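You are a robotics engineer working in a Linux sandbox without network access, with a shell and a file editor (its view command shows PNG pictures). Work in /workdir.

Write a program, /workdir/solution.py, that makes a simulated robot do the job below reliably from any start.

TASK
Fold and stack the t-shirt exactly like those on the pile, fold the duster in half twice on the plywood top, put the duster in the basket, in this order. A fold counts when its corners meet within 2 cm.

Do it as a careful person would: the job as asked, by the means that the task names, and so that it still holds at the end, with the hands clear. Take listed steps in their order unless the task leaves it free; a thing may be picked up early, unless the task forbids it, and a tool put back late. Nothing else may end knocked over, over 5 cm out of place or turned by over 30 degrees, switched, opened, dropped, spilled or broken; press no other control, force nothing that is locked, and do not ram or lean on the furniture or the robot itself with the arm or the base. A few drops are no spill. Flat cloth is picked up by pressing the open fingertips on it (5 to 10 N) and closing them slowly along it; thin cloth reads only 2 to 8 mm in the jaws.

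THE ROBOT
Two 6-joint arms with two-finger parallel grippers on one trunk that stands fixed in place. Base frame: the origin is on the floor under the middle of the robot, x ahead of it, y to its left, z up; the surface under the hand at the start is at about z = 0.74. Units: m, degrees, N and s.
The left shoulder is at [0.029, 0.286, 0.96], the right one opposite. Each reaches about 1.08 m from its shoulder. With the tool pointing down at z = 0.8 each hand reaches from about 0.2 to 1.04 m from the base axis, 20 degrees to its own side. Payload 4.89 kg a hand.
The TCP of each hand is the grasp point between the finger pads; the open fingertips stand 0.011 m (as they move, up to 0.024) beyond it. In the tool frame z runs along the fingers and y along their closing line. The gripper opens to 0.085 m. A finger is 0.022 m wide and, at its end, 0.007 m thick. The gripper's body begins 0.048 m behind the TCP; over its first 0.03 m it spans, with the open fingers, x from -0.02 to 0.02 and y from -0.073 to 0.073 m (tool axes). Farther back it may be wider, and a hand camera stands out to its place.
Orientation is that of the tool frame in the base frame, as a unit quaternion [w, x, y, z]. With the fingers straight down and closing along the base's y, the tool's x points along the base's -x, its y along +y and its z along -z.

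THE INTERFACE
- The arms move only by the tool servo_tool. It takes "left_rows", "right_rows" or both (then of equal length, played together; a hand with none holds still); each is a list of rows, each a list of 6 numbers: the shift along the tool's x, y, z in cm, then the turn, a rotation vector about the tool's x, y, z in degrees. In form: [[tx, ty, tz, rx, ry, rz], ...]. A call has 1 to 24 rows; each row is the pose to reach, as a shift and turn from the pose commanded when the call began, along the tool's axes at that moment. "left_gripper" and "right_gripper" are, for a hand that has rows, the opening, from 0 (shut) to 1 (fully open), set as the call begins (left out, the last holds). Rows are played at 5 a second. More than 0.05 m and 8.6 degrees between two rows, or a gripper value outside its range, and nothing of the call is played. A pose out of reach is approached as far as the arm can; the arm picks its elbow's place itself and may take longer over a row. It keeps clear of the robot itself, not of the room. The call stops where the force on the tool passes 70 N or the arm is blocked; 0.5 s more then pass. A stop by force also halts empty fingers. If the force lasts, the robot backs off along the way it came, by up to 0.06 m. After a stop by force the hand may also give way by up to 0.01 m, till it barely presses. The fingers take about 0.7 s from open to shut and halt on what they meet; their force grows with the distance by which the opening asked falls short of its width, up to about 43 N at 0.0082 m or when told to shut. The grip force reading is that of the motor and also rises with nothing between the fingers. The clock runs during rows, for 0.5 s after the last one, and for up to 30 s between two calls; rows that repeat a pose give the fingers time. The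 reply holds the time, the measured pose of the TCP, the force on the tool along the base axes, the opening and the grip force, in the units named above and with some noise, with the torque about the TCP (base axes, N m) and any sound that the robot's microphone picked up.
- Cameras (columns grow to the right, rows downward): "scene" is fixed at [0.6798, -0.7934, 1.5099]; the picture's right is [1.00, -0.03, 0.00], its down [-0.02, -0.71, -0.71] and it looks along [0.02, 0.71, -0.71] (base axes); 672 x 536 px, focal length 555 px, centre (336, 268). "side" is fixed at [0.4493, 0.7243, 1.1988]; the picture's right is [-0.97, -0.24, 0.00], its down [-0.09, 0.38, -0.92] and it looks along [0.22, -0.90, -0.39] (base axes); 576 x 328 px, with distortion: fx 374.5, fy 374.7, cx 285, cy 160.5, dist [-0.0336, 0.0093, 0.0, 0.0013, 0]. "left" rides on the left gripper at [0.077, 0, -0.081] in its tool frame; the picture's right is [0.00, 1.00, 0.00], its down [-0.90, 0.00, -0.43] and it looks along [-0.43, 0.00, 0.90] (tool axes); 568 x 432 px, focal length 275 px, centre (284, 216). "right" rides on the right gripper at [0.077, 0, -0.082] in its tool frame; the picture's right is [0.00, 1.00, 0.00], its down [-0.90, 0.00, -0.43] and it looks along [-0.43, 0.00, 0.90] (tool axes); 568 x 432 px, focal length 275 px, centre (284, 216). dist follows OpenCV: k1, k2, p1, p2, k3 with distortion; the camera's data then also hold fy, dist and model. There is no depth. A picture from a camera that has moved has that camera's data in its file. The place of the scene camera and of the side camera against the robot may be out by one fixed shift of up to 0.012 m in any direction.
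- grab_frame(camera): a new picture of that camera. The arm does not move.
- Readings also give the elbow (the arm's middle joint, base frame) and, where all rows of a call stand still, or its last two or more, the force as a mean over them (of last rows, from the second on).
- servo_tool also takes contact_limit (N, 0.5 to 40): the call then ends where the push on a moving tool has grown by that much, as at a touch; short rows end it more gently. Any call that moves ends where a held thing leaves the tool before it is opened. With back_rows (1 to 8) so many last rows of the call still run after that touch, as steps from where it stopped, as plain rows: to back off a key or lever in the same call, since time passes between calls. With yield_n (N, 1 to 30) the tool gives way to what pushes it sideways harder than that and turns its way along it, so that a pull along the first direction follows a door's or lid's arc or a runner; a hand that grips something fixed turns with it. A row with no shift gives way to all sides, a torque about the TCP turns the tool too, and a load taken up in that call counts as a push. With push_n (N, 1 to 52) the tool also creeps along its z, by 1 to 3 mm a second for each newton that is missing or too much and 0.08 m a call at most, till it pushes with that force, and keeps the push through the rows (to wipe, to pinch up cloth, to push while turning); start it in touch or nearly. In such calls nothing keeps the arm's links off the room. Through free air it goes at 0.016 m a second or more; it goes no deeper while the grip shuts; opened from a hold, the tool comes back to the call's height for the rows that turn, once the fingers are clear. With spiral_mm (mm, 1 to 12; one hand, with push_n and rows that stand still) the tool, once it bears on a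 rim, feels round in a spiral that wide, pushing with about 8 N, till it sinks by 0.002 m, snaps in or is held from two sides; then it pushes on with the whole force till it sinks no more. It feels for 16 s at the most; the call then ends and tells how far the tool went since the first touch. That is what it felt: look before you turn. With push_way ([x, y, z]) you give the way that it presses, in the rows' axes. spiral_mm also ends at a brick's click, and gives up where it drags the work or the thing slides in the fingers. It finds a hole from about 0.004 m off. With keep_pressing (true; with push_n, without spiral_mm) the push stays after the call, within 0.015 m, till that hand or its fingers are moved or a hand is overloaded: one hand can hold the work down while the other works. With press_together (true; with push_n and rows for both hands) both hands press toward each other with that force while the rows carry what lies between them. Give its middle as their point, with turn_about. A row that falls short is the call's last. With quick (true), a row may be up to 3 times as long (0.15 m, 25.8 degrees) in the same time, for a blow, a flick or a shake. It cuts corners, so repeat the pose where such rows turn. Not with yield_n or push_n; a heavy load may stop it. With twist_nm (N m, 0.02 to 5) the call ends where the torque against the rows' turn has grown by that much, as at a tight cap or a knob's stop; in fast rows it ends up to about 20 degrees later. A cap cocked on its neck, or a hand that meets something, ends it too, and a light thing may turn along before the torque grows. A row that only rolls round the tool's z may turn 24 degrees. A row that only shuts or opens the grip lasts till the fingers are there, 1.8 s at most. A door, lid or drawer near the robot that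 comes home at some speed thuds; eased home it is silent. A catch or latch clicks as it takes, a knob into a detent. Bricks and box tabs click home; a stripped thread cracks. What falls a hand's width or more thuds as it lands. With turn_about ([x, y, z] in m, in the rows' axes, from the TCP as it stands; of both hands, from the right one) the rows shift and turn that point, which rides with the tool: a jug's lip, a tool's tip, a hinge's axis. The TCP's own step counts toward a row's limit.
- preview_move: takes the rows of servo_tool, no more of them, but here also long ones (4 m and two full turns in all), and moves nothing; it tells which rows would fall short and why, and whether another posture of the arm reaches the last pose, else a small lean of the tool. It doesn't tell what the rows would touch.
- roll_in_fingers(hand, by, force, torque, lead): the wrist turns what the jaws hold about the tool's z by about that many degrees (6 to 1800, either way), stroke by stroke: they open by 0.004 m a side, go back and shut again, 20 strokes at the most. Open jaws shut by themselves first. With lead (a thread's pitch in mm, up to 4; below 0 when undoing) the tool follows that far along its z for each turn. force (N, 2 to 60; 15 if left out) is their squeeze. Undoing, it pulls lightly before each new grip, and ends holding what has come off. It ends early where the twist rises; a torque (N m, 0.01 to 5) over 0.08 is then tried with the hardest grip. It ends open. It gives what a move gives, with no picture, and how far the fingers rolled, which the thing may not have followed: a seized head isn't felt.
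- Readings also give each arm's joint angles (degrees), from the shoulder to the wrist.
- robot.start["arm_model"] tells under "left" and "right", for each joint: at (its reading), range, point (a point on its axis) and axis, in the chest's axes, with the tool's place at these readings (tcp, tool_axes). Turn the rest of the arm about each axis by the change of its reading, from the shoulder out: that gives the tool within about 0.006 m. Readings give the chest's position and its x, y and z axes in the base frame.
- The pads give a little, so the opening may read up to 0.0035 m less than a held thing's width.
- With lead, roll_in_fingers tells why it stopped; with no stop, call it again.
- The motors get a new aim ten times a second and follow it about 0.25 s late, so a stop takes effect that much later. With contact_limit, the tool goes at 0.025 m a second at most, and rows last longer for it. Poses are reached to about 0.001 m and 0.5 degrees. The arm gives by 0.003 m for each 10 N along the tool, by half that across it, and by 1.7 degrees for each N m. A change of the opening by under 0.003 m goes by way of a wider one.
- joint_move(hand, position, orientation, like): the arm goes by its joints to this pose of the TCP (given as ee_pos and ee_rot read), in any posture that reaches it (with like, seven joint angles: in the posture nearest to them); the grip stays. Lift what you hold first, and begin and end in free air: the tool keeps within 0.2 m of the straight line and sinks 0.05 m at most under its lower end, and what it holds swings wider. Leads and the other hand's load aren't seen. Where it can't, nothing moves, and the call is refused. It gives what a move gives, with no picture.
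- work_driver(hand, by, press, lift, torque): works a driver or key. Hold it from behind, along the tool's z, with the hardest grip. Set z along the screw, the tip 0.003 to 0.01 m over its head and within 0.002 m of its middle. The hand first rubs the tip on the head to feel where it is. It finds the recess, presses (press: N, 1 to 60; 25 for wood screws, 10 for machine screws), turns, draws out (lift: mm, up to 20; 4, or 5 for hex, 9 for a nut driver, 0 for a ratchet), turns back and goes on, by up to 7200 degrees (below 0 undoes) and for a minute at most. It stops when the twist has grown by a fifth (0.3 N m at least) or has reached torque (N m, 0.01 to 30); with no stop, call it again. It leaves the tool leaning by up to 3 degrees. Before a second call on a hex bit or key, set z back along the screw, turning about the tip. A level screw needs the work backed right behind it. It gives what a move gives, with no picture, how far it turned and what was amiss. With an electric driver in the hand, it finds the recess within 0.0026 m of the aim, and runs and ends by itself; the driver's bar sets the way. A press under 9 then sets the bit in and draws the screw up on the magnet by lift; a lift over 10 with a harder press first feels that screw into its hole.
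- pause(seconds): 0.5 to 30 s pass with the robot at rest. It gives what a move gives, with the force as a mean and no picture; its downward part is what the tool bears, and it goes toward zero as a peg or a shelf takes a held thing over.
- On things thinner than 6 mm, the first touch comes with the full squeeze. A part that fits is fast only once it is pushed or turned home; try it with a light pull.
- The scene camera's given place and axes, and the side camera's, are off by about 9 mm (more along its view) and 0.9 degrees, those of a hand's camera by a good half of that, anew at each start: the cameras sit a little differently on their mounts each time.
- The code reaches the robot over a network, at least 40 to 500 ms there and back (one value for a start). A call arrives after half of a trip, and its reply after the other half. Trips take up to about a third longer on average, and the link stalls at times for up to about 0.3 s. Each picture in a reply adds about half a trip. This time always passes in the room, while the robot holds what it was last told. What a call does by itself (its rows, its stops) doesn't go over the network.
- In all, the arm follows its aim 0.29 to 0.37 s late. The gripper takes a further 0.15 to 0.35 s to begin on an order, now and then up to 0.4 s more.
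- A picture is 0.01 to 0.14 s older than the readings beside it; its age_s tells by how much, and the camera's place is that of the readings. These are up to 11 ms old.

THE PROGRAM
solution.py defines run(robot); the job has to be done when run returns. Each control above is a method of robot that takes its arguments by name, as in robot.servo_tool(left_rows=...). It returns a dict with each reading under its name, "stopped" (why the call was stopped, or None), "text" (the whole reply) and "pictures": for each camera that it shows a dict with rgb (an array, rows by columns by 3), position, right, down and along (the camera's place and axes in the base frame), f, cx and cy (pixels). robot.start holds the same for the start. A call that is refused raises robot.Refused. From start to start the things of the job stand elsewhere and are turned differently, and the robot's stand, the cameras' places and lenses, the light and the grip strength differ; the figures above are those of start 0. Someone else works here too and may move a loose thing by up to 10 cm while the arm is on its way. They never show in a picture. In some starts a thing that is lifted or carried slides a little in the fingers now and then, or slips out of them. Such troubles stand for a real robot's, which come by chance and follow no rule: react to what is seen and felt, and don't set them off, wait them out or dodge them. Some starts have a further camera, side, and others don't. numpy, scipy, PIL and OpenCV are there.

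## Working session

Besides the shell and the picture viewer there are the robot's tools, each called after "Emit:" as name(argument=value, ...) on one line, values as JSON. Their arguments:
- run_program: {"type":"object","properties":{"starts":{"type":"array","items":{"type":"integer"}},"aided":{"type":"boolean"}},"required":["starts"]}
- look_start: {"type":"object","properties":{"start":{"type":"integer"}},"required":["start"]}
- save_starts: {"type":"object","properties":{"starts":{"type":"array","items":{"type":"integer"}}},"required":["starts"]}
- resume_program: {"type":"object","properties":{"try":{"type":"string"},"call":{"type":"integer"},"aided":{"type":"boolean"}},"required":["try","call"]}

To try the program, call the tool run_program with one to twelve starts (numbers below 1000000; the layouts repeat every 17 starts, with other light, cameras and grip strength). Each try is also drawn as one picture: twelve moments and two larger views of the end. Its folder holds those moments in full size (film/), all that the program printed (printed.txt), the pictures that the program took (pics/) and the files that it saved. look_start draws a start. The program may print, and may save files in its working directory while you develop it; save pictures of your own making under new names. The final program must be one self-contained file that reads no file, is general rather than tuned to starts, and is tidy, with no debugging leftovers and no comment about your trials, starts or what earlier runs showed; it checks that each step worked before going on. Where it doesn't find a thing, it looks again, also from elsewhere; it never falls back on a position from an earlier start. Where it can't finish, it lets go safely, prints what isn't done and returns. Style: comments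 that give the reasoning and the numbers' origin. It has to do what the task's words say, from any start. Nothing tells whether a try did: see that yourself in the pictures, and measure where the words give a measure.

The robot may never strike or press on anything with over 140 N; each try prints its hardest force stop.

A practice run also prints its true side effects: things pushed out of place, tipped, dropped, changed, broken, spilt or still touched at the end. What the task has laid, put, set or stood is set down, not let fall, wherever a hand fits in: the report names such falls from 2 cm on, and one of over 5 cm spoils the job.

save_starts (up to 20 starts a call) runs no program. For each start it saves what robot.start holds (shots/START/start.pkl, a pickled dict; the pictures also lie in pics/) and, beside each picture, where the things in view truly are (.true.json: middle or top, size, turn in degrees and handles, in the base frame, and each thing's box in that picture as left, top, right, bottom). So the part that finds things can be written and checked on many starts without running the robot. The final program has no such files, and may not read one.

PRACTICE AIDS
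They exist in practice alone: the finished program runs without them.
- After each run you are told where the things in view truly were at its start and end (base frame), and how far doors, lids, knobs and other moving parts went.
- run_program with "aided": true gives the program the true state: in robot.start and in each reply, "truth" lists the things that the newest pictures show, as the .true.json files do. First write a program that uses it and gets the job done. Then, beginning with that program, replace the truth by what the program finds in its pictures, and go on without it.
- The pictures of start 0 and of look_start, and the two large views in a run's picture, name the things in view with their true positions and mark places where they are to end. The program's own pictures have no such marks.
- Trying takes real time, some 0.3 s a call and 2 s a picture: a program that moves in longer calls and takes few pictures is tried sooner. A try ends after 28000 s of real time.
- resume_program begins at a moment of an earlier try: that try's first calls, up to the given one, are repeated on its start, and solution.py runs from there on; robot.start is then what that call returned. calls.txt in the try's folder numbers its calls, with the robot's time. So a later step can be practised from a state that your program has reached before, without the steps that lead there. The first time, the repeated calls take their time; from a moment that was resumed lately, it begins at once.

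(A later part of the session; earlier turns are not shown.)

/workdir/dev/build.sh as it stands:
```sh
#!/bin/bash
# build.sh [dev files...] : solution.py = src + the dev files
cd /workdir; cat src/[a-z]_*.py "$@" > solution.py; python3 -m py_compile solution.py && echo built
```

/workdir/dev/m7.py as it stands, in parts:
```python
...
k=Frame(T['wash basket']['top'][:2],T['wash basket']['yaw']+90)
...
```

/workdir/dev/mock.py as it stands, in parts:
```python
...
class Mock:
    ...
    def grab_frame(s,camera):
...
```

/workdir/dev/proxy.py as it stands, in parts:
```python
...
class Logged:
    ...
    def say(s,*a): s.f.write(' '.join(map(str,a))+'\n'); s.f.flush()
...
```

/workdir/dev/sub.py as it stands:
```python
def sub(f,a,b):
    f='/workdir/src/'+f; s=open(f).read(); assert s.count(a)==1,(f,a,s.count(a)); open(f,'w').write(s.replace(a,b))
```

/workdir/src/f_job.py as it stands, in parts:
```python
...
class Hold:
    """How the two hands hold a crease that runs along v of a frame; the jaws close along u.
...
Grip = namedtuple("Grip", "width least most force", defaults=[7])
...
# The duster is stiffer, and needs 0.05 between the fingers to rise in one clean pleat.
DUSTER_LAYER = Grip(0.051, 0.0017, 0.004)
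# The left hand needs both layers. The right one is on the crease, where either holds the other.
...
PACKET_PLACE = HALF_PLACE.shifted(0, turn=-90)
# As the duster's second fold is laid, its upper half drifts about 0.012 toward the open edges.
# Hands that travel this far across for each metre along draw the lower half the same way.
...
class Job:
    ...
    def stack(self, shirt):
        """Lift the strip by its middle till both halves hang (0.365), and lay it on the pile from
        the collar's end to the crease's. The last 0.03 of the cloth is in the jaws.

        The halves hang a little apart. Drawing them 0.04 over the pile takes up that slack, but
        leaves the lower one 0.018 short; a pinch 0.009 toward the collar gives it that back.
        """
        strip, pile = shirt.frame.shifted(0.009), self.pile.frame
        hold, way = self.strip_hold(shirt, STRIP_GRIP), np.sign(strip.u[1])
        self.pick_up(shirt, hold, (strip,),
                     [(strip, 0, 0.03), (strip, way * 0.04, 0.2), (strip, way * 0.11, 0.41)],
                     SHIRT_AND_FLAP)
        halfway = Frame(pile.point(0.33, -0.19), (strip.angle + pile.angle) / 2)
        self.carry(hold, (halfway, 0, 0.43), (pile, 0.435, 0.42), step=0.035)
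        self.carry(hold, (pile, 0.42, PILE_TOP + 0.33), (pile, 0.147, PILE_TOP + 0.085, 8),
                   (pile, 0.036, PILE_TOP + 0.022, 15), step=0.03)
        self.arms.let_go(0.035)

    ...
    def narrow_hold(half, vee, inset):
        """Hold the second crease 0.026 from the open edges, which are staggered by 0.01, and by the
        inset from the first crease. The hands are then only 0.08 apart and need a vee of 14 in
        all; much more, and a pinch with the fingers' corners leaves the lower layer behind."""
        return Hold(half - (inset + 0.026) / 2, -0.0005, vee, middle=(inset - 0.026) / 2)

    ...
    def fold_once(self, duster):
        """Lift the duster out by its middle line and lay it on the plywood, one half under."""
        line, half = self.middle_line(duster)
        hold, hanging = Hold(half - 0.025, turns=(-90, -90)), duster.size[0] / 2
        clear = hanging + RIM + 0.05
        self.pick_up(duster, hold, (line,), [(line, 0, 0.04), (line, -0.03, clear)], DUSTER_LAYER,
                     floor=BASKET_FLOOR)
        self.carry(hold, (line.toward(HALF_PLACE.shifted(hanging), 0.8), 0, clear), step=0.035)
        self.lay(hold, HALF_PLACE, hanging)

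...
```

```bash
cd /workdir; python3 - <<'E'
exec(open('/workdir/dev/sub.py').read())
sub('f_job.py','DUSTER_LAYER = Grip(0.051, 0.0017, 0.004)','DUSTER_LAYER = Grip(0.051, 0.0017, 0.0045)')
sub('f_job.py','Hold(half - (inset + 0.026) / 2, -0.0005, vee,','Hold(half - (inset + 0.026) / 2, TAUT, vee,')
sub('f_job.py','Hold(half - 0.025, turns=(-90, -90))','Hold(half - 0.025, TAUT, turns=(-90, -90))')
sub('f_job.py','''# As the duster's second fold is laid''','''TAUT = 0.001    # each hand's spread on the duster: as much as its error, for a slack crease buckles
# As the duster's second fold is laid''')
sub('f_job.py','''(pile, 0.435, 0.42), step=0.035)
''','''(pile, 0.435, 0.42), step=0.035,
                   rest=10)    # two seconds to stop swinging
''')
E
cat > dev/e18.py <<'E'

def vary(robot):
    old_stack,old_carry=Job.stack,Job.carry
    def carry(self,hold,*st,**k):
        if k.get('rest')==10:
            for c in('scene','side'):
                if c in robot.start['pictures']: robot.grab_frame(camera=c); robot.say('   face')
            old_carry(self,hold,*st,step=0.035)
            for _ in range(6): robot.grab_frame(camera='left'); robot.say('   swing')
            robot.grab_frame(camera='right'); robot.say('   swing')
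        else: old_carry(self,hold,*st,**k)
    def stack(self,shirt):
        Job.carry=carry
        try: old_stack(self,shirt)
        finally: Job.carry=old_carry
    Job.stack=stack
E
dev/build.sh dev/proxy.py dev/peek.py dev/watch.py dev/e18.py; cat src/*.py | awk 'length>100'; python3 dev/m7.py 0 2>&1 | tail -4; python3 dev/m7.py 1 2>&1 | grep -E "Done|crash|Stop"
```

```text
built
Done: fold and stack the t-shirt
Done: fold the duster twice
Done: put the duster in the basket
time 269 calls 100
Done: fold and stack the t-shirt
Done: fold the duster twice
Done: put the duster in the basket
```

Emit:
run_program(starts=[705,719,715,729])

```text
start 705: the program ran to its end; ended at 371 s after 178 calls; force stops 0; side effects: none; picture: runs/039_start705/film.png
truly, at the start (base frame, m): orange t-shirt middle [0.595, -0.445, 0.742]; duster middle [0.852, 0.065, 0.745]; plywood top top [0.63, -0.675, 0.74], turned -90.0 degrees; wash basket top [0.853, 0.064, 0.744], turned -86.0 degrees; folded orange t-shirt middle [0.434, 0.091, 0.769], turned -89.0 degrees; folded orange t-shirt middle [0.451, 0.096, 0.749], turned -91.0 degrees
truly, at the end (base frame, m): orange t-shirt middle [0.453, -0.384, 0.75]; duster middle [0.852, 0.065, 0.745]; plywood top top [0.63, -0.675, 0.74], turned -90.0 degrees; wash basket top [0.853, 0.064, 0.744], turned -86.0 degrees; folded orange t-shirt middle [0.434, 0.091, 0.769], turned -89.0 degrees; folded orange t-shirt middle [0.451, 0.096, 0.749], turned -91.0 degrees
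truly, parts that move: light switch rocker turns from -7 (shut) to 7 (open) degrees: 7 at the start, 7 to 7 on the way, 7 at the end
stack the shirt: the fingers get no hold of the cloth
stack the shirt: the fingers get no hold of the cloth
stack the shirt: the fingers get no hold of the cloth
stack the shirt: an arm fell short of its aim
Stopped: couldn't stack the shirt. Not done: fold and stack the t-shirt; fold the duster twice; put the duster in the basket

start 719: the program ran to its end; ended at 337 s after 138 calls; force stops 0; side effects: none; picture: runs/039_start719/film.png
truly, at the start (base frame, m): orange t-shirt middle [0.594, -0.445, 0.742]; duster middle [0.826, 0.069, 0.745]; plywood top top [0.63, -0.675, 0.74], turned -90.0 degrees; wash basket top [0.827, 0.068, 0.744], turned -92.0 degrees; folded orange t-shirt middle [0.434, 0.091, 0.769], turned -89.0 degrees
truly, at the end (base frame, m): orange t-shirt middle [0.419, 0.091, 0.792]; duster middle [0.817, 0.074, 0.749]; plywood top top [0.63, -0.675, 0.74], turned -90.0 degrees; wash basket top [0.827, 0.068, 0.744], turned -92.0 degrees; light switch rocker middle [1.034, 0.0, 1.193], turned to 7.0 degrees (shut -7.0, open 7.0); basket middle [0.827, 0.068, 0.767], turned -92.0 degrees; folded orange t-shirt middle [0.433, 0.091, 0.769], turned -89.0 degrees; folded orange t-shirt middle [0.451, 0.096, 0.749], turned -91.0 degrees
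truly, parts that move: light switch rocker turns from -7 (shut) to 7 (open) degrees: 7 at the start, 7 to 7 on the way, 7 at the end
Done: fold and stack the t-shirt
Done: fold the duster twice
Done: put the duster in the basket

start 715: the program ran to its end; ended at 340 s after 150 calls; force stops 0; side effects: none; picture: runs/039_start715/film.png
truly, at the start (base frame, m): orange t-shirt middle [0.595, -0.475, 0.742]; duster middle [0.802, 0.101, 0.745]; plywood top top [0.63, -0.675, 0.74], turned -90.0 degrees; wash basket top [0.802, 0.099, 0.744], turned -94.0 degrees; folded orange t-shirt middle [0.433, 0.091, 0.769], turned -89.0 degrees; folded orange t-shirt middle [0.451, 0.096, 0.749], turned -91.0 degrees; basket middle [0.802, 0.099, 0.767], turned -94.0 degrees
truly, at the end (base frame, m): orange t-shirt middle [0.426, 0.094, 0.791]; duster middle [0.795, 0.095, 0.749]; plywood top top [0.63, -0.675, 0.74], turned -90.0 degrees; wash basket top [0.803, 0.099, 0.744], turned -94.0 degrees; light switch rocker middle [1.034, 0.0, 1.193], turned to 7.0 degrees (shut -7.0, open 7.0); basket middle [0.803, 0.099, 0.767], turned -94.0 degrees; folded orange t-shirt middle [0.433, 0.091, 0.769], turned -89.0 degrees; folded orange t-shirt middle [0.451, 0.096, 0.749], turned -91.0 degrees
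truly, parts that move: light switch rocker turns from -7 (shut) to 7 (open) degrees: 7 at the start, 7 to 7 on the way, 7 at the end
Done: fold and stack the t-shirt
Done: fold the duster twice
Done: put the duster in the basket

start 729: the program ran to its end; ended at 342 s after 152 calls; force stops 0; side effects: none; picture: runs/039_start729/film.png
truly, at the start (base frame, m): orange t-shirt middle [0.597, -0.475, 0.742]; duster middle [0.784, 0.098, 0.745]; plywood top top [0.63, -0.675, 0.74], turned -90.0 degrees; wash basket top [0.785, 0.097, 0.744], turned -90.0 degrees; folded orange t-shirt middle [0.434, 0.091, 0.769], turned -89.0 degrees; folded orange t-shirt middle [0.451, 0.096, 0.749], turned -91.0 degrees; basket middle [0.785, 0.097, 0.767], turned -90.0 degrees
truly, at the end (base frame, m): orange t-shirt middle [0.425, 0.093, 0.792]; duster middle [0.777, 0.094, 0.749]; plywood top top [0.63, -0.675, 0.74], turned -90.0 degrees; wash basket top [0.785, 0.097, 0.744], turned -90.0 degrees; light switch rocker middle [1.034, 0.0, 1.193], turned to 7.0 degrees (shut -7.0, open 7.0); basket middle [0.785, 0.097, 0.767], turned -90.0 degrees; folded orange t-shirt middle [0.433, 0.091, 0.769], turned -89.0 degrees; folded orange t-shirt middle [0.451, 0.096, 0.749], turned -91.0 degrees
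truly, parts that move: light switch rocker turns from -7 (shut) to 7 (open) degrees: 7 at the start, 7 to 7 on the way, 7 at the end
Done: fold and stack the t-shirt
Done: fold the duster twice
Done: put the duster in the basket
```

```bash
cd /workdir; ls runs | tail; grep -E "pinch:|find:|PRINT" runs/039_start705/log.txt | cut -c1-260; cat runs/039_start705/printed.txt | tail -20
```

```text
037_start706
037_start707
037_start708
037_start709
037_start710
037_start711
039_start705
039_start715
039_start719
039_start729
   find: [0.249, 0.089] 1.1 size [0.365, 0.286] worst [0.002, 0.004, 0.01]
   find: [0.595, -0.479] 91.3 size [0.7, 0.762] worst [0.001, 0.002, 0.005]
   pinch: [0.004, 0.0041]
   find: [0.459, -0.424] 84.9 size [0.7, 0.512] worst [0.002, 0.004, 0.007]
   pinch: [0.0041, 0.0033]
   find: [0.464, -0.42] 85.2 size [0.7, 0.262] worst [0.005, 0.009, 0.01]
   find: [0.25, 0.088] 1.1 size [0.365, 0.286] worst [0.002, 0.019, 0.04]
   find: [0.465, -0.419] 85.2 size [0.7, 0.262] worst [0.005, 0.008, 0.01]
   pinch: [0.0061, 0.0041]
   pinch: [0.0061, 0.0041]
   pinch: [0.0061, 0.006]
   PRINT stack the shirt: the fingers get no hold of the cloth
   find: [0.463, -0.454] 84.8 size [0.7, 0.262] worst [0.005, 0.009, 0.014]
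   pinch: [0.0083, 0.0069]
   pinch: [0.0083, 0.0039]
   pinch: [0.0083, 0.0039]
   PRINT stack the shirt: the fingers get no hold of the cloth
   find: [0.467, -0.454] 86.2 size [0.7, 0.262] worst [0.005, 0.06, 0.114]
   pinch: [0.0092, 0.0043]
   pinch: [0.0092, 0.0043]
   pinch: [0.0092, 0.0061]
   PRINT stack the shirt: the fingers get no hold of the cloth
   find: [0.463, -0.467] 87.0 size [0.7, 0.262] worst [0.005, 0.072, 0.131]
   PRINT stack the shirt: an arm fell short of its aim
   find: [0.463, -0.467] 87.0 size [0.7, 0.262] worst [0.005, 0.071, 0.13]
   PRINT Stopped: couldn't stack the shirt. Not done: fold and stack the t-shirt; fold the duster twice; put the duster in the basket
stack the shirt: the fingers get no hold of the cloth
stack the shirt: the fingers get no hold of the cloth
stack the shirt: the fingers get no hold of the cloth
stack the shirt: an arm fell short of its aim
Stopped: couldn't stack the shirt. Not done: fold and stack the t-shirt; fold the duster twice; put the duster in the basket
```

```bash
cd /workdir; cat src/f_job.py
```

```text
# --------------------------------------------------------------------------------------- the steps

class Hold:
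    """How the two hands hold a crease that runs along v of a frame; the jaws close along u.

    They pinch at half to either side of v = middle and then draw apart by spread each, so that the
    crease doesn't sag. With vee each leans toward the other, which keeps the wrists apart. The
    turns are their yaws against u: at (-90, 90) both cameras are on the outside.
    """

    def __init__(self, half, spread=0.0, vee=(0, 0), turns=(-90, 90), middle=0.0):
        self.half, self.spread, self.middle = half, spread, middle
        self.vee, self.turns = vee, turns

    def at(self, frame, u=0.0, height=0.0, tilt=0.0):
        """Both hands' poses. With tilt the fingers lean toward +u."""
        half = self.half + self.spread * (height > 0)
        return {hand: pose(frame.point(u, self.middle + side * half), height, frame.angle + turn,
                           tilt * frame.u - side * inward * frame.v)
                for hand, side, inward, turn in zip(HANDS, (1, -1), self.vee, self.turns)}


# How to pinch: the jaws' first opening, and the least and the most that they then read. A layer is
# doubled in the jaws and reads about 0.0033 (shirt) or 0.0028 (duster). Too little is a miss, or
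# the top layer alone where both are needed. Too much is a wad, which squeezes out when lifted.
Grip = namedtuple("Grip", "width least most force", defaults=[7])
SHIRT_LAYER = Grip(0.04, 0.0015, 0.0065)
SHIRT_ANY = Grip(0.04, 0.0015, 0.012)
SHIRT_AND_FLAP = Grip(0.065, 0.0055, 0.014)
# The duster is stiffer, and needs 0.05 between the fingers to rise in one clean pleat.
DUSTER_LAYER = Grip(0.051, 0.0017, 0.0045)
# The left hand needs both layers. The right one is on the crease, where either holds the other.
DUSTER_HALVES = Grip(0.051, (0.0038, 0.0018), 0.0088)
DUSTER_CREASE = Grip(0.04, 0.0018, 0.014, force=5)

TILT = 25    # fingers that point along the laid cloth leave its crease lying, not standing
# The strip is held this far from its middle. That takes a side flap along, near enough to its
# centre of weight for it to hang straight, and leaves room for both wrists.
STRIP_GRIP = 0.072
# Where the duster is folded: clear of the pile, and askew so that the arms reach both creases.
HALF_PLACE = Frame((0.596, -0.301), 60)
PACKET_PLACE = HALF_PLACE.shifted(0, turn=-90)
TAUT = 0.001    # each hand's spread on the duster: as much as its error, for a slack crease buckles
# As the duster's second fold is laid, its upper half drifts about 0.012 toward the open edges.
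# Hands that travel this far across for each metre along draw the lower half the same way.
SLANT = 0.15
CORNER_GAP = 0.02    # what the task allows
SAFE_GAP = 0.017     # less two pixels of the hand's camera, and the height between the corners


class Job:
    def __init__(self, robot):
        self.arms = Arms(robot)
        self.eye = Eye(robot, self.arms)
        self.taken_from = None    # the poses in which the cloth was last pinched
        self.pile = self.basket = self.packet = None

    def carry(self, hold, *stations, **pace):
        """Take both hands through the stations, each given as to Hold.at."""
        self.arms.go(*(hold.at(*station) for station in stations), **pace)

    def loose_hands(self, grip):
        return [hand for hand, least in zip(HANDS, np.broadcast_to(grip.least, 2))
                if not least < self.arms.opening(hand) < grip.most]

    def pick_up(self, seen, hold, place, lift, grip, floor=0.0):
        """Pinch the cloth at one station and take it through those of the lift."""
        arms, spots = self.arms, hold.at(*place)
        arms.go(*({hand: at_height(spot, height) for hand, spot in spots.items()}
                  for height in (0.17, 0.09)), opening=WIDEST, rest=2)
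        if not seen.confirmed and self.eye.has_moved(seen):
            raise Interrupted("the cloth has been moved")
        self.taken_from, loose = spots, HANDS
        for _ in range(3):
            arms.pinch({hand: spots[hand] for hand in loose}, grip.width, floor, grip.force)
            loose = self.loose_hands(grip)
            if not loose:
                # Pressed tips slide by a millimetre or two. Made up for afterwards, that would
                # stretch the duster with 4 N, and the inner layers would creep out of the jaws.
                hold.half, pressed = arms.span() / 2, dict(arms.at)
                # A layer that is barely caught drops out when it leaves the table. The first
                # station is low enough to go back from, so the jaws are read again there.
                with suppress(Slipped):
                    self.carry(hold, lift[0], step=0.025, rest=2)
                loose = self.loose_hands(grip)
                if not loose:
                    return self.carry(hold, *lift[1:], step=0.035)
                arms.holding -= set(loose)
                arms.go(pressed, step=0.015, rest=1)
            arms.undo_pinch(loose, grip.width, grip.force)
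        raise Interrupted("the fingers get no hold of the cloth")

    def put_back(self):
        """Lay what the hands still hold where it was taken from, and leave them open and high."""
        arms = self.arms
        heights = [arms.at[hand][2] for hand in HANDS]
        if arms.holding and min(heights) > 0.02:
            arms.holding.clear()
            arms.go(*({hand: at_height(spot, level) for hand, spot in self.taken_from.items()}
                      for level in (max(heights), 0.018)), step=0.03)
        arms.let_go(0.04, rise=max(0.0, 0.15 - min(arms.at[hand][2] for hand in HANDS)))

    def step(self, name, seen, find, act, find_result):
        """Act on the thing seen and give the result found. While that isn't there and the thing is
        found as it was before, try again."""
        for _ in range(4):
            if seen is None:
                break
            try:
                act(seen)
                result = find_result()
                if result:
                    return result
                print(f"{name}: it doesn't lie as it should")
            except Interrupted as trouble:
                print(f"{name}: {trouble}")
                self.put_back()
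            before, seen = seen, find()
            if seen:
                seen.confirmed = seen.offset(before) < 0.005
        raise Unfinished(f"couldn't {name}")

    # ----- the shirt

    def find_pile(self, height=PILE_TOP / 2, slack=0.025):    # it is widest half way up
        return self.eye.find(FOLDED_SHIRT, self.eye.orange, height, range(-45, 46, 3), OVER_PILE,
                             slack)

    def find_shirt(self, shape, angles):
        return self.eye.find(shape, self.eye.orange, 0.003, angles, OVER_TABLE, slack=0.02,
                             beside=self.pile)

    def fold_and_stack_shirt(self):
        self.eye.calibrate()
        self.pile = self.find_pile()
        if not self.pile:
            raise Unfinished("the pile isn't to be seen")
        find_flat = partial(self.find_shirt, FLAT_SHIRT, range(-180, 180, 5))
        shirt = find_flat()
        if not shirt:
            raise Unfinished("no flat t-shirt is to be seen")
        # The shirt lies across in front of the robot; its collar points left or right.
        collar_left = shirt.frame.u[1] > 0
        angles = np.arange(-45, 46, 3) + (90 if collar_left else -90)
        near_folded = (FOLDED_SIDE, OPEN_SIDE) if collar_left else (OPEN_SIDE, FOLDED_SIDE)
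        find_half = partial(self.find_shirt, shirt_shape(*near_folded), angles)
        find_strip = partial(self.find_shirt, STRIP, angles)
        shirt = self.step("fold the shirt's near side", shirt, find_flat, self.fold_near_side,
                          find_half)
        self.step("fold the shirt's far side", shirt, find_half, self.fold_far_side, find_strip)
        self.pile = self.find_pile() or self.pile
        shirt = find_strip()
        if shirt and self.beyond_left_hand(shirt) > 0.03:
            shirt = self.step("draw the shirt within reach", shirt, find_strip, self.draw_nearer,
                              find_strip)
        self.pile = self.step("stack the shirt", shirt, find_strip, self.stack, self.find_stack)

    @staticmethod
    def across(shirt):
        """The shirt's frame, turned so that u runs across it away from the robot."""
        return shirt.frame.shifted(0, turn=-90 * np.sign(shirt.frame.u[1]))

    def fold_side(self, shirt, crease, lift, lay):
        # 0.31 to either side is 0.025 inside the hem and the shoulder. The cameras are inside.
        # The knit is stretchy: a spread of 0.01 tautens it with 2 N.
        hold = Hold(0.31, 0.01, turns=(90, -90))
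        self.pick_up(shirt, hold, (crease,), lift, SHIRT_LAYER)
        self.carry(hold, *lay, step=0.03)
        self.arms.let_go(0.03)

    def fold_near_side(self, shirt):
        """The side with its sleeve is 0.25 long and must hang clear before it is laid under. The
        same move brings the shirt toward the robot, so that the left hand reaches the far crease,
        and close up to the pile. With the collar to the left it is turned a little toward the
        way that it will lie on the pile."""
        start = self.across(shirt)
        turn = np.clip((-5 if shirt.frame.u[1] > 0 else -2) - start.angle, -10, 10)
        middle = (0.465, self.pile.outline[:, 1].min() - 0.37)
        start, end = start.shifted(-SIDE), Frame(middle, start.angle + turn).shifted(-SIDE)
        self.fold_side(shirt, start,
                       [(start, 0.005, 0.04), (start.toward(end, 0.3), 0.1, 0.2),
                        (start.toward(end, 0.7), 0.23, 0.31), (end, 0.3, 0.27)],
                       [(end, 0.145, 0.125, TILT / 2), (end, 0.015, 0.012, TILT)])

    def fold_far_side(self, shirt):
        """The crease goes round the first one on an arc, so the folded side stays where it is."""
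        crease = self.across(shirt).shifted(SIDE)
        self.fold_side(shirt, crease,
                       [(crease, -0.008, 0.04), (crease, -0.06, 0.13), (crease, -0.15, 0.21),
                        (crease, -0.25, 0.245)],
                       [(crease, -0.12, 0.105, -TILT / 2), (crease, -0.012, 0.014, -TILT)])

    def beyond_left_hand(self, shirt):
        """How far the left hand's place on the last crease is past the 0.89 it reaches upright."""
        place = shirt.frame.point(0, STRIP_GRIP)
        return np.linalg.norm(place - self.arms.bases["left"][:2]) - 0.89

    @staticmethod
    def strip_hold(shirt, half):
        """With the collar to the left, the right wrist can't turn its camera to the outside. That
        hand then leans to make room for it."""
        if shirt.frame.u[1] > 0:
            return Hold(half, 0.002, vee=(2, 18), turns=(-90, -90))
        return Hold(half, 0.002, vee=(5, 5))

    def draw_nearer(self, shirt):
        """Draw the strip along by its left end, high enough for that end to come onto the pile."""
        way = np.sign(shirt.frame.u[1])
        end = shirt.frame.shifted(way * 0.3)
        pull = way * (self.beyond_left_hand(shirt) / 0.85 + 0.01)    # 0.85 of it is toward the arm
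        self.pick_up(shirt, self.strip_hold(shirt, 0.105), (end,),
                     [(end, 0.15 * pull, 0.04), (end, 0.6 * pull, 0.07),
                      (end, pull, PILE_TOP + 0.015)], SHIRT_ANY)
        self.arms.let_go(0.04)

    def stack(self, shirt):
        """Lift the strip by its middle till both halves hang (0.365), and lay it on the pile from
        the collar's end to the crease's. The last 0.03 of the cloth is in the jaws.

        The halves hang a little apart. Drawing them 0.04 over the pile takes up that slack, but
        leaves the lower one 0.018 short; a pinch 0.009 toward the collar gives it that back.
        """
        strip, pile = shirt.frame.shifted(0.009), self.pile.frame
        hold, way = self.strip_hold(shirt, STRIP_GRIP), np.sign(strip.u[1])
        self.pick_up(shirt, hold, (strip,),
                     [(strip, 0, 0.03), (strip, way * 0.04, 0.2), (strip, way * 0.11, 0.41)],
                     SHIRT_AND_FLAP)
        halfway = Frame(pile.point(0.33, -0.19), (strip.angle + pile.angle) / 2)
        self.carry(hold, (halfway, 0, 0.43), (pile, 0.435, 0.42), step=0.035,
                   rest=10)    # two seconds to stop swinging
        self.carry(hold, (pile, 0.42, PILE_TOP + 0.33), (pile, 0.147, PILE_TOP + 0.085, 8),
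                   (pile, 0.036, PILE_TOP + 0.022, 15), step=0.03)
        self.arms.let_go(0.035)

    def find_stack(self):
        """The pile, if the shirt on it hasn't changed its outline."""
        stack = self.find_pile(PILE_TOP + 0.015, slack=0.035)
        return stack if stack and stack.offset(self.pile) < 0.035 else None

    # ----- the duster
    # Once it is folded, the u of its frame points away from the last crease. Folded twice it is a
    # packet, with both halves of the first crease along its side toward -v.

    def fold_duster(self):
        find_flat = partial(self.eye.find_duster, 0, OVER_BASKET, 0.016)    # its edges are wavy
        flat = find_flat()
        if not flat:
            raise Unfinished("no flat duster is to be seen")
        length, width = flat.size
        find_half = partial(self.find_fold, HALF_PLACE, (length / 2, width))
        half = self.step("fold the duster once", flat, find_flat, self.fold_once, find_half)
        self.packet = self.step("fold the duster again", half, find_half, self.fold_again,
                                partial(self.find_packet, (width / 2, length / 2)))

    def find_fold(self, place, size, lay_again=None, yaw=HALF_PLACE.angle):
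        """The duster, folded to that size and lying about at that place, if its corners meet.

        Layers that hang from their crease fall into line by themselves, so a packet that has landed
        badly is laid again.
        """
        viewpoints = [(place.origin, 0.3, yaw), (place.origin, 0.45, yaw), (place.origin, 0.55, 0)]
        find = partial(self.eye.find_duster, place.angle, viewpoints, 0.05, size)
        duster = find()
        for _ in range(2):
            if lay_again and duster and duster.corner_gap() > SAFE_GAP:
                try:
                    lay_again(duster)
                except Interrupted as trouble:
                    print(f"tidy the duster: {trouble}")
                    self.put_back()
                duster = find()
        return duster if duster and duster.corner_gap() <= CORNER_GAP else None

    def find_packet(self, size):
        return self.find_fold(PACKET_PLACE, size, self.lay_packet_again)

    @staticmethod
    def middle_line(duster, turn=0):
        """The frame of the line that halves the duster, and half that line's length. The edges are
        wavy, so the line's ends are taken from the rim."""
        frame = duster.frame.shifted(0, turn=turn)
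        rim = frame.local(duster.edges)
        ends = rim[np.abs(rim[:, 0]) < 0.012, 1]
        return frame.shifted(0, (ends.max() + ends.min()) / 2), np.ptp(ends) / 2

    @staticmethod
    def narrow_hold(half, vee, inset):
        """Hold the second crease 0.026 from the open edges, which are staggered by 0.01, and by the
        inset from the first crease. The hands are then only 0.08 apart and need a vee of 14 in
        all; much more, and a pinch with the fingers' corners leaves the lower layer behind."""
        return Hold(half - (inset + 0.026) / 2, TAUT, vee, middle=(inset - 0.026) / 2)

    def draw_down(self, hold, crease, slant, first, *others):
        """Take the hands through stations toward the crease, slanting in from its +v side."""
        def station(u, height, tilt):
            return crease.shifted(0, slant * u), u, height, tilt

        self.carry(hold, station(*first), step=0.03, rest=5)    # a second to stop swinging
        self.carry(hold, *(station(*other) for other in others), step=0.02)

    def lay(self, hold, place, hanging, slant=0.0):
        """Lay down what hangs, with its middle at that place and its crease toward -u.

        A folded edge is stiff, and kinks if it is stood on its end. So the hands go on an arc that
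        starts flat. In all they travel 1.7 times what they sink, which draws every layer taut from
        the crease, and so their corners together.
        """
        arc = [(1.65, 0.95, TILT / 2), (0.8, 0.68, TILT), (0.3, 0.33, TILT)]
        self.draw_down(hold, place.shifted(-hanging / 2), slant,
                       (1.75 * hanging, hanging + 0.015, TILT / 2),
                       *((u * hanging, height * hanging, tilt) for u, height, tilt in arc),
                       (0, 0.013, TILT))
        self.arms.let_go(0.028)

    def fold_once(self, duster):
        """Lift the duster out by its middle line and lay it on the plywood, one half under."""
        line, half = self.middle_line(duster)
        hold, hanging = Hold(half - 0.025, TAUT, turns=(-90, -90)), duster.size[0] / 2
        clear = hanging + RIM + 0.05
        self.pick_up(duster, hold, (line,), [(line, 0, 0.04), (line, -0.03, clear)], DUSTER_LAYER,
                     floor=BASKET_FLOOR)
        self.carry(hold, (line.toward(HALF_PLACE.shifted(hanging), 0.8), 0, clear), step=0.035)
        self.lay(hold, HALF_PLACE, hanging)

    def fold_again(self, duster):
        """The right hand pinches on the first crease: beside it, it would dent that crease."""
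        line, half = self.middle_line(duster, turn=-90)
        hold, hanging = self.narrow_hold(half, vee=(6, 8), inset=0.008), duster.size[1] / 2
        self.pick_up(duster, hold, (line,), [(line, 0.005, 0.04), (line, 0.04, 0.83 * hanging)],
                     DUSTER_HALVES, floor=0.002)
        self.lay(hold, PACKET_PLACE, hanging, SLANT)

    def take_packet(self, duster, floor=0.0):
        """One finger comes down beside the crease and the other above the cloth. The hand leans
        so that the first is the lower: it gets under the crease, and that rides up it into the
        jaws with all its layers. A pinch from on top would take the upper layers alone."""
        hold = self.narrow_hold(duster.size[1] / 2, vee=(8, 10), inset=0.02)
        rim = duster.frame.local(duster.edges)
        left, right = (duster.frame.point(rim[np.abs(rim[:, 1] - v) < 0.012, 0].min(), v)
                       for v in (hold.half, -hold.half))
        crease = Frame((left + right) / 2, heading(left - right) - 90)
        beside = DUSTER_CREASE.width / 2 - 0.007    # the lower finger lands 0.007 off the crease
        self.pick_up(duster, hold, (crease, beside, 0, 15),
                     [(crease, 0.025, 0.05, 10), (crease, 0.09, duster.size[0])], DUSTER_CREASE,
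                     floor + 0.002)
        return hold, crease

    def lay_packet_again(self, duster):
        hold, _ = self.take_packet(duster)
        self.lay(hold, PACKET_PLACE, duster.size[0], SLANT)

    def put_duster_away(self):
        self.step("put the duster in the basket", self.packet,
                  partial(self.find_packet, self.packet.size), self.carry_to_basket,
                  self.find_in_basket)

    def carry_to_basket(self, duster):
        # Its far sides may be against the wall, which is as pale: half its outline must do.
        self.basket = self.eye.find(BASKET, self.eye.pale, RIM, range(-45, 46, 3), OVER_BASKET,
                                    slack=0.015, share=0.45)
        if not self.basket:
            raise Unfinished("the basket isn't to be seen")
        hanging, clear = duster.size[0], duster.size[0] + RIM + 0.05
        hold, crease = self.take_packet(duster)
        self.carry(hold, (crease, 0.12, clear), (self.basket.frame, 0.03, clear, 15), step=0.035,
                   rest=2)
        if self.eye.has_gone(self.basket):
            self.carry(hold, (crease, 0.15, clear), step=0.035)
            self.lay(hold, PACKET_PLACE, hanging, SLANT)
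            raise Interrupted("the basket has been moved")
        self.lay_in_basket(hold, hanging)

    def lay_in_basket(self, hold, hanging):
        """As on the plywood, but with the smaller tilt and the run that there is room for. That is
        two thirds as long, so it slants more for the same way across. It ends a little past the
        middle, so that the leaning hands stay clear of the near rim."""
        self.draw_down(hold, self.basket.frame.shifted(0.005 - hanging / 2), 1.5 * SLANT,
                       (0.172, hanging + 0.02, 20), (0.168, 0.98 * hanging, 20),
                       (0.088, 0.75 * hanging, 20), (0.033, 0.36 * hanging, 20), (0, 0.018, 15))
        self.arms.let_go(0.028, rise=0.15)

    def lay_in_basket_again(self, duster):
        hold, _ = self.take_packet(duster, BASKET_FLOOR)
        self.lay_in_basket(hold, duster.size[0])

    def find_in_basket(self):
        duster = self.find_fold(self.basket.frame, self.packet.size, self.lay_in_basket_again, 180)
        return duster if duster and self.basket.covers(duster.edges, -0.01).all() else None


def run(robot):
    job = Job(robot)
    tasks = [("fold and stack the t-shirt", job.fold_and_stack_shirt),
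             ("fold the duster twice", job.fold_duster),
             ("put the duster in the basket", job.put_duster_away)]
    try:
        while tasks:
            tasks[0][1]()
            print("Done:", tasks.pop(0)[0])
    except (Unfinished, Interrupted, robot.Refused) as reason:
        print(f"Stopped: {reason}. Not done:", "; ".join(name for name, _ in tasks))
        with suppress(Interrupted, robot.Refused):
            job.put_back()
```

View /workdir/runs/039_start705/film.png

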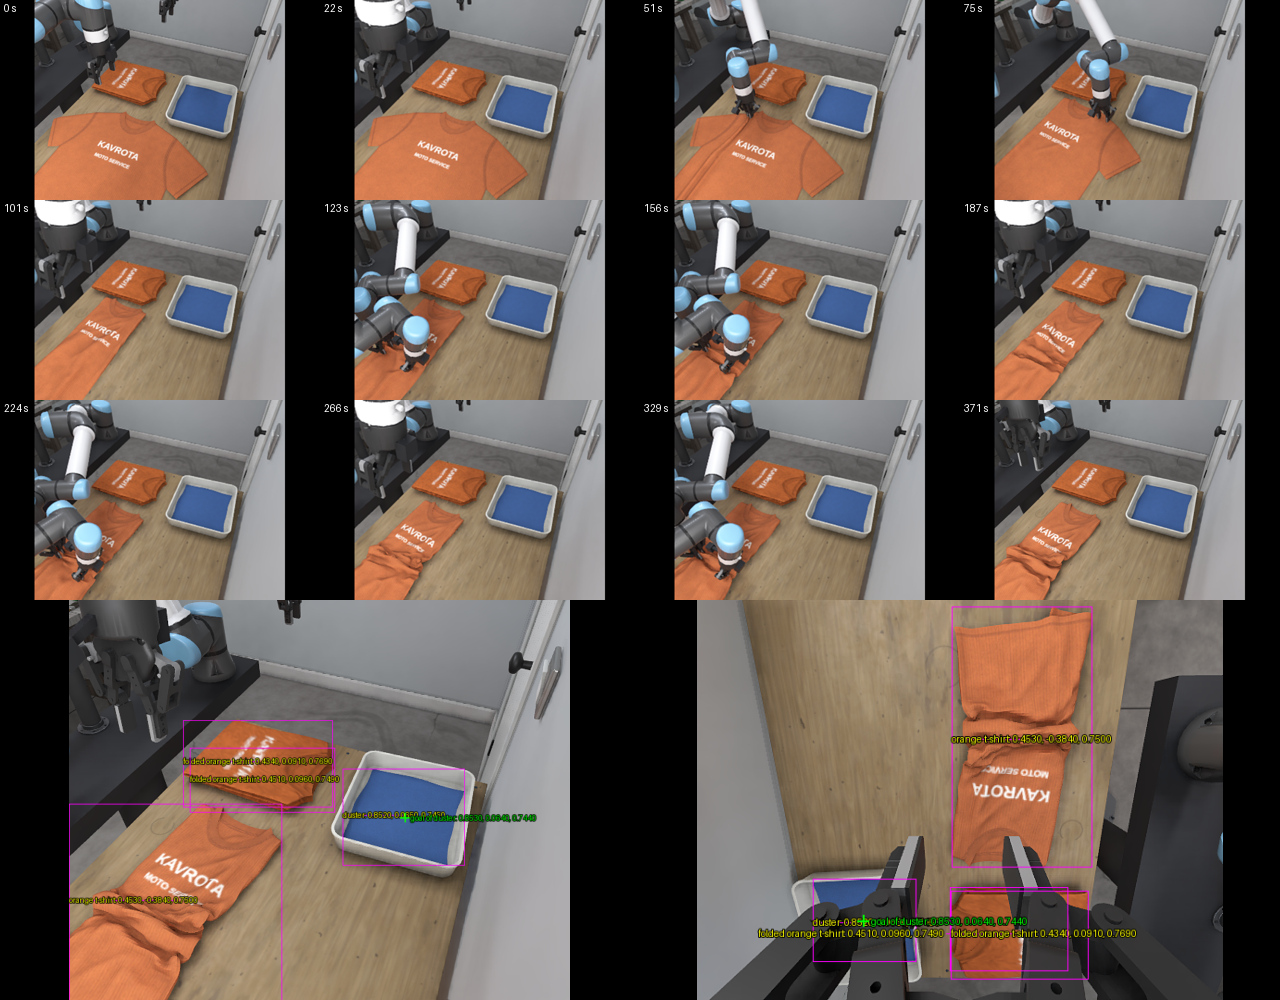

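```bash
cd /workdir; ls runs | wc -l; ls runs/*/log.txt | wc -l; for f in runs/*/log.txt; do n=$(grep -c "0.7, 0.262" $f); if [ $n -gt 0 ]; then s=${f#*start}; s=${s%/*}; echo "$f L$((s%17)) $(awk '/0.7, 0.262/{on=1} on&&/pinch:/{printf "%s ", $0} /Done: fold and stack/{exit}' $f | sed 's/ *pinch://g')"; fi; done; cat src/b_arms.py
```

```text
164
145
runs/016_start204/log.txt L0  {'left': 0.0071, 'right': 0.0077} 
runs/016_start205/log.txt L1  {'left': 0.0044, 'right': 0.0071} {'left': 0.0089, 'right': 0.0073} 
runs/016_start206/log.txt L2  {'left': 0.0072, 'right': 0.0064} 
runs/016_start207/log.txt L3  {'left': 0.0049, 'right': 0.0043} {'left': 0.0082, 'right': 0.0085} 
runs/019_start307/log.txt L1  [0.0035, 0.0035] [0.0065, 0.0062] 
runs/019_start308/log.txt L2  [0.0077, 0.007] 
runs/019_start310/log.txt L4  [0.0046, 0.0068] 
runs/019_start313/log.txt L7  [0.0069, 0.0073] 
runs/020_start324/log.txt L1  [0.0065, 0.0076] [0.0081, 0.0082] 
runs/020_start326/log.txt L3  [0.004, 0.0078] [0.0065, 0.0071] 
runs/020_start327/log.txt L4  [0.005, 0.0064] [0.0081, 0.0077] 
runs/020_start333/log.txt L10  [0.0077, 0.0076] 
runs/021_start353/log.txt L13  [0.0071, 0.0064] 
runs/021_start355/log.txt L15  [0.004, 0.005] [0.0068, 0.0071] 
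runs/021_start356/log.txt L16  [0.0058, 0.0053] [0.0073, 0.0086] 
runs/021_start358/log.txt L1  [0.0033, 0.0043] [0.0081, 0.0071] 
runs/030_start442/log.txt L0  [0.0084, 0.0091] 
runs/030_start443/log.txt L1  [0.0041, 0.0072] [0.007, 0.0089] 
runs/030_start450/log.txt L8  [0.008, 0.0097] 
runs/030_start474/log.txt L15  [0.0038, 0.0038] [0.008, 0.0068] 
runs/039_start705/log.txt L8  [0.0061, 0.0041] [0.0061, 0.0041] [0.0061, 0.006] [0.0083, 0.0069] [0.0083, 0.0039] [0.0083, 0.0039] [0.0092, 0.0043] [0.0092, 0.0043] [0.0092, 0.0061] 
runs/039_start715/log.txt L1  [0.0042, 0.0039] [0.0073, 0.0066] 
runs/039_start719/log.txt L5  [0.0075, 0.0077] 
runs/039_start729/log.txt L15  [0.0046, 0.0041] [0.0076, 0.0065] 


# -------------------------------------------------------------------------------------------- arms
# A pose is an array of six: x, y and height of the shut fingertips, the yaw, and how far the
# fingers lean toward +x and +y. At yaw 0 the jaws close along y and the camera is on the -x side.

TIP = 0.024       # the shut fingertips stand this far beyond the TCP
WIDEST = 0.085    # the jaws' full opening
EMPTY = 0.0012    # empty jaws read up to 0.0003, one thickness of cloth 0.0015
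DOWN = Rotation.from_quat([0, 1, 0, 0])


class Interrupted(Exception):
    """A step can't go on as planned: a thing has moved, or an arm met something or fell short."""


class Slipped(Interrupted):
    """The cloth has left the fingers."""


def pose(point, height, yaw=0.0, lean=(0.0, 0.0)):
    return np.array([point[0], point[1], height, yaw, lean[0], lean[1]], float)


def at_height(spot, height):
    return pose(spot, height, spot[3], spot[4:])


def leaning(lean):
    return Rotation.from_rotvec([lean[1], -lean[0], 0], degrees=True)


def tool_at(spot):
    """The TCP's position and rotation for a pose."""
    turn = leaning(spot[4:]) * Rotation.from_euler("z", spot[3], degrees=True) * DOWN
    return spot[:3] + [0, 0, TABLE] - turn.apply([0, 0, TIP]), turn


class Arms:
    """Moves the hands through poses.

    The robot counts rows from the pose last commanded, and a loaded arm stands off that pose. So
    the commanded pose is kept here, and set to the readings only when the hand rests in free air.
    """

    def __init__(self, robot):
        self.robot, self.reply = robot, robot.start
        self.bases = {hand: np.add(robot.start["chest position"],
                                   robot.start["arm_model"][hand]["point"][0]) for hand in HANDS}
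        self.at = {hand: self.measured(hand, 0.0) for hand in HANDS}
        self.holding = set()

    def opening(self, hand):
        return self.reply[hand + "_opening"]

    def force(self, hand):
        return np.array(self.reply.get(hand + "_mean force", self.reply[hand + "_ft_force"]))

    def measured(self, hand, near_yaw):
        turn = Rotation.from_quat(np.roll(self.reply[hand + "_ee_rot"], -1))
        fingers = turn.apply([0, 0, 1])
        lean = np.degrees(np.arccos(np.clip(-fingers[2], -1, 1))) * unit(heading(fingers))
        yaw = heading((leaning(lean).inv() * turn * DOWN.inv()).apply([1, 0, 0]))
        tip = self.reply[hand + "_ee_pos"] + TIP * fingers
        return pose(tip, tip[2] - TABLE, near_yaw + wrap(yaw - near_yaw), lean)

    def span(self):
        """How far apart the two hands' fingertips are."""
        return np.linalg.norm(self.measured("left", 0)[:2] - self.measured("right", 0)[:2])

    def reaches(self, hand, spot):
        """Whether the arm gets to the pose with its elbow still a little bent.

        The lengths are those of robot.start["arm_model"]: 0.242 from the TCP to the wrist, which is
        0.134 beside the arm's plane and 0.1 from the forearm's end. Upper arm and forearm span
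        0.817 when straight.
        """
        place, turn = tool_at(spot)
        fingers = turn.apply([0, 0, 1])
        wrist = place - 0.242 * fingers - self.bases[hand]
        aside = np.degrees(np.arcsin(min(1, 0.134 / np.linalg.norm(wrist[:2]))))
        plane = heading(wrist) + (aside if hand == "left" else -aside)
        link = np.cross(fingers, [*unit(plane + 90), 0])
        end = wrist - 0.1 * link / np.linalg.norm(link)
        return np.hypot(end[:2] @ unit(plane), end[2]) < 0.795

    def outward(self, hand, point):
        return unit(heading(point[:2] - self.bases[hand][:2]))

    def within_reach(self, hand, spot):
        """The pose, with the fingers leaning outward as far as the arm needs to get there.

        If that helps, they lean only across their closing line, so that both tips land alike.
        """
        way, outward = unit(spot[3]), self.outward(hand, spot)
        way = np.sign(way @ outward) * way if abs(way @ outward) > 0.4 else outward
        for extra in range(40):
            leant = spot + np.r_[np.zeros(4), extra * way]
            if self.reaches(hand, leant):
                break
        return leant

    def call(self, paths, opening=None, **options):
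        """One call of servo_tool, with a list of poses for each hand that moves."""
        for hand, path in paths.items():
            place, turn = tool_at(self.at[hand])
            options[hand + "_rows"] = [
                [*(100 * turn.inv().apply(to - place)).tolist(),
                 *(turn.inv() * to_turn).as_rotvec(degrees=True).tolist()]
                for to, to_turn in map(tool_at, path)]
            if opening is not None:
                options[hand + "_gripper"] = float(opening / WIDEST)
        self.reply = self.robot.servo_tool(**options)
        self.at.update({hand: path[-1] for hand, path in paths.items()})

    def go(self, *stations, step=0.04, opening=None, rest=0):
        """Move through the stations, each a pose by hand; step is the way covered in one row."""
        stations = [{hand: self.within_reach(hand, spot) for hand, spot in station.items()}
                    for station in stations]
        ways = {hand: np.array([self.at[hand]] + [station[hand] for station in stations])
                for hand in stations[0]}
        legs = np.zeros(len(stations))
        for way in ways.values():    # a row may have 0.05 m and 8.6 degrees
            shifts = np.diff([tool_at(spot)[0] for spot in way], axis=0)
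            legs = np.max([legs, np.linalg.norm(shifts, axis=1) / step,
                           np.linalg.norm(np.diff(way[:, 3:], axis=0), axis=1) / 7.5], axis=0)
        marks = np.r_[0, np.cumsum(legs + 1e-6)]
        shares = np.r_[0.5, np.ones(int(marks[-1])), 0.5]    # half rows start and stop it gently
        times = np.r_[np.cumsum(shares) / shares.sum(), np.ones(rest)] * marks[-1]
        for part in np.array_split(times, -(-len(times) // 24)):
            self.call({hand: np.column_stack([np.interp(part, marks, column) for column in way.T])
                       for hand, way in ways.items()}, opening)
            self.check(ways)

    def check(self, hands):
        """Raise Interrupted unless these hands have arrived and still hold their cloth."""
        now = {hand: self.measured(hand, self.at[hand][3]) for hand in hands}
        short = any(np.linalg.norm(now[hand][:3] - self.at[hand][:3]) > 0.015 for hand in hands)
        lost = sorted(hand for hand in self.holding if self.opening(hand) < EMPTY)
        if short or self.reply["stopped"]:
            self.at.update(now)
        if lost:
            self.holding -= set(lost)
            raise Slipped(f"the cloth slipped out of the {' and '.join(lost)} hand")
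        if short:
            raise Interrupted(self.reply["stopped"] or "an arm fell short of its aim")

    def pinch(self, spots, width, floor, force):
        """Press the open fingertips on the cloth and shut them along it."""
        spots = {hand: self.within_reach(hand, spot) for hand, spot in spots.items()}
        # A leaning finger, 0.022 wide, touches down earlier by its corner.
        near = {hand: at_height(spot, floor + 0.01 + 0.011 * unit(np.hypot(*spot[4:]))[1])
                for hand, spot in spots.items()}
        self.go({hand: at_height(spot, np.clip(self.at[hand][2], spot[2] + 0.02, spot[2] + 0.1))
                 for hand, spot in near.items()}, near, opening=width, rest=2)
        for hand in spots:
            if np.linalg.norm(self.force(hand)) < 2.5:
                self.at[hand] = np.r_[self.measured(hand, 0)[:3], self.at[hand][3:]]
        touch = {hand: at_height(spot, spot[2] - 0.007) for hand, spot in near.items()}
        # The fingers take no cloth along unless they press with 5 N before they begin to shut.
        for rows in (4, 2, 2, 3):
            self.call({hand: [spot] * rows for hand, spot in touch.items()}, push_n=force)
            if all(self.force(hand)[2] > 0.72 * force for hand in spots):
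                break
        self.slide_fingers(touch, (width / 2, 0.0), force)
        self.holding |= set(spots)

    def undo_pinch(self, hands, width, force):
        """Open the fingers while they press, which draws the pleat between them flat again. Their
        tips draw back as they part, so it takes small steps to keep them on the cloth."""
        self.holding -= set(hands)
        self.slide_fingers({hand: self.at[hand] for hand in hands},
                           width * np.array([0.35, 0.6, 0.8, 1]), force)
        self.go({hand: at_height(self.at[hand], 0.025) for hand in hands})

    def slide_fingers(self, spots, openings, force):
        for opening in openings:
            self.call({hand: [spot] * 2 for hand, spot in spots.items()}, opening, push_n=force)
        # The push has moved the commanded pose along the fingers; the arm gives 0.003 m per 10 N.
        for hand, spot in spots.items():
            fingers = tool_at(spot)[1].apply([0, 0, 1])
            depth = (self.measured(hand, 0)[:3] - spot[:3] - 0.0003 * self.force(hand)) @ fingers
            self.at[hand] = spot + np.r_[depth * fingers, 0, 0, 0]

    def let_go(self, width, hands=HANDS, rise=0.12):
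        """Open just enough to free the crease, which wider jaws would push about, and rise.

        The crease then rests on the lower finger of a leaning hand, which would turn it over by
        rising straight. So the first 0.025 slant back, by about twice the lean.
        """
        self.holding -= set(hands)
        spots, first = {hand: self.at[hand] for hand in hands}, min(rise, 0.025)
        self.go(spots, opening=width, rest=1)
        spots = {hand: spot + first * np.r_[-spot[4:] / 25, 1, 0, 0, 0]
                 for hand, spot in spots.items()}
        self.go(spots, {hand: at_height(spot, spot[2] + rise - first)
                        for hand, spot in spots.items()}, step=0.035)
```

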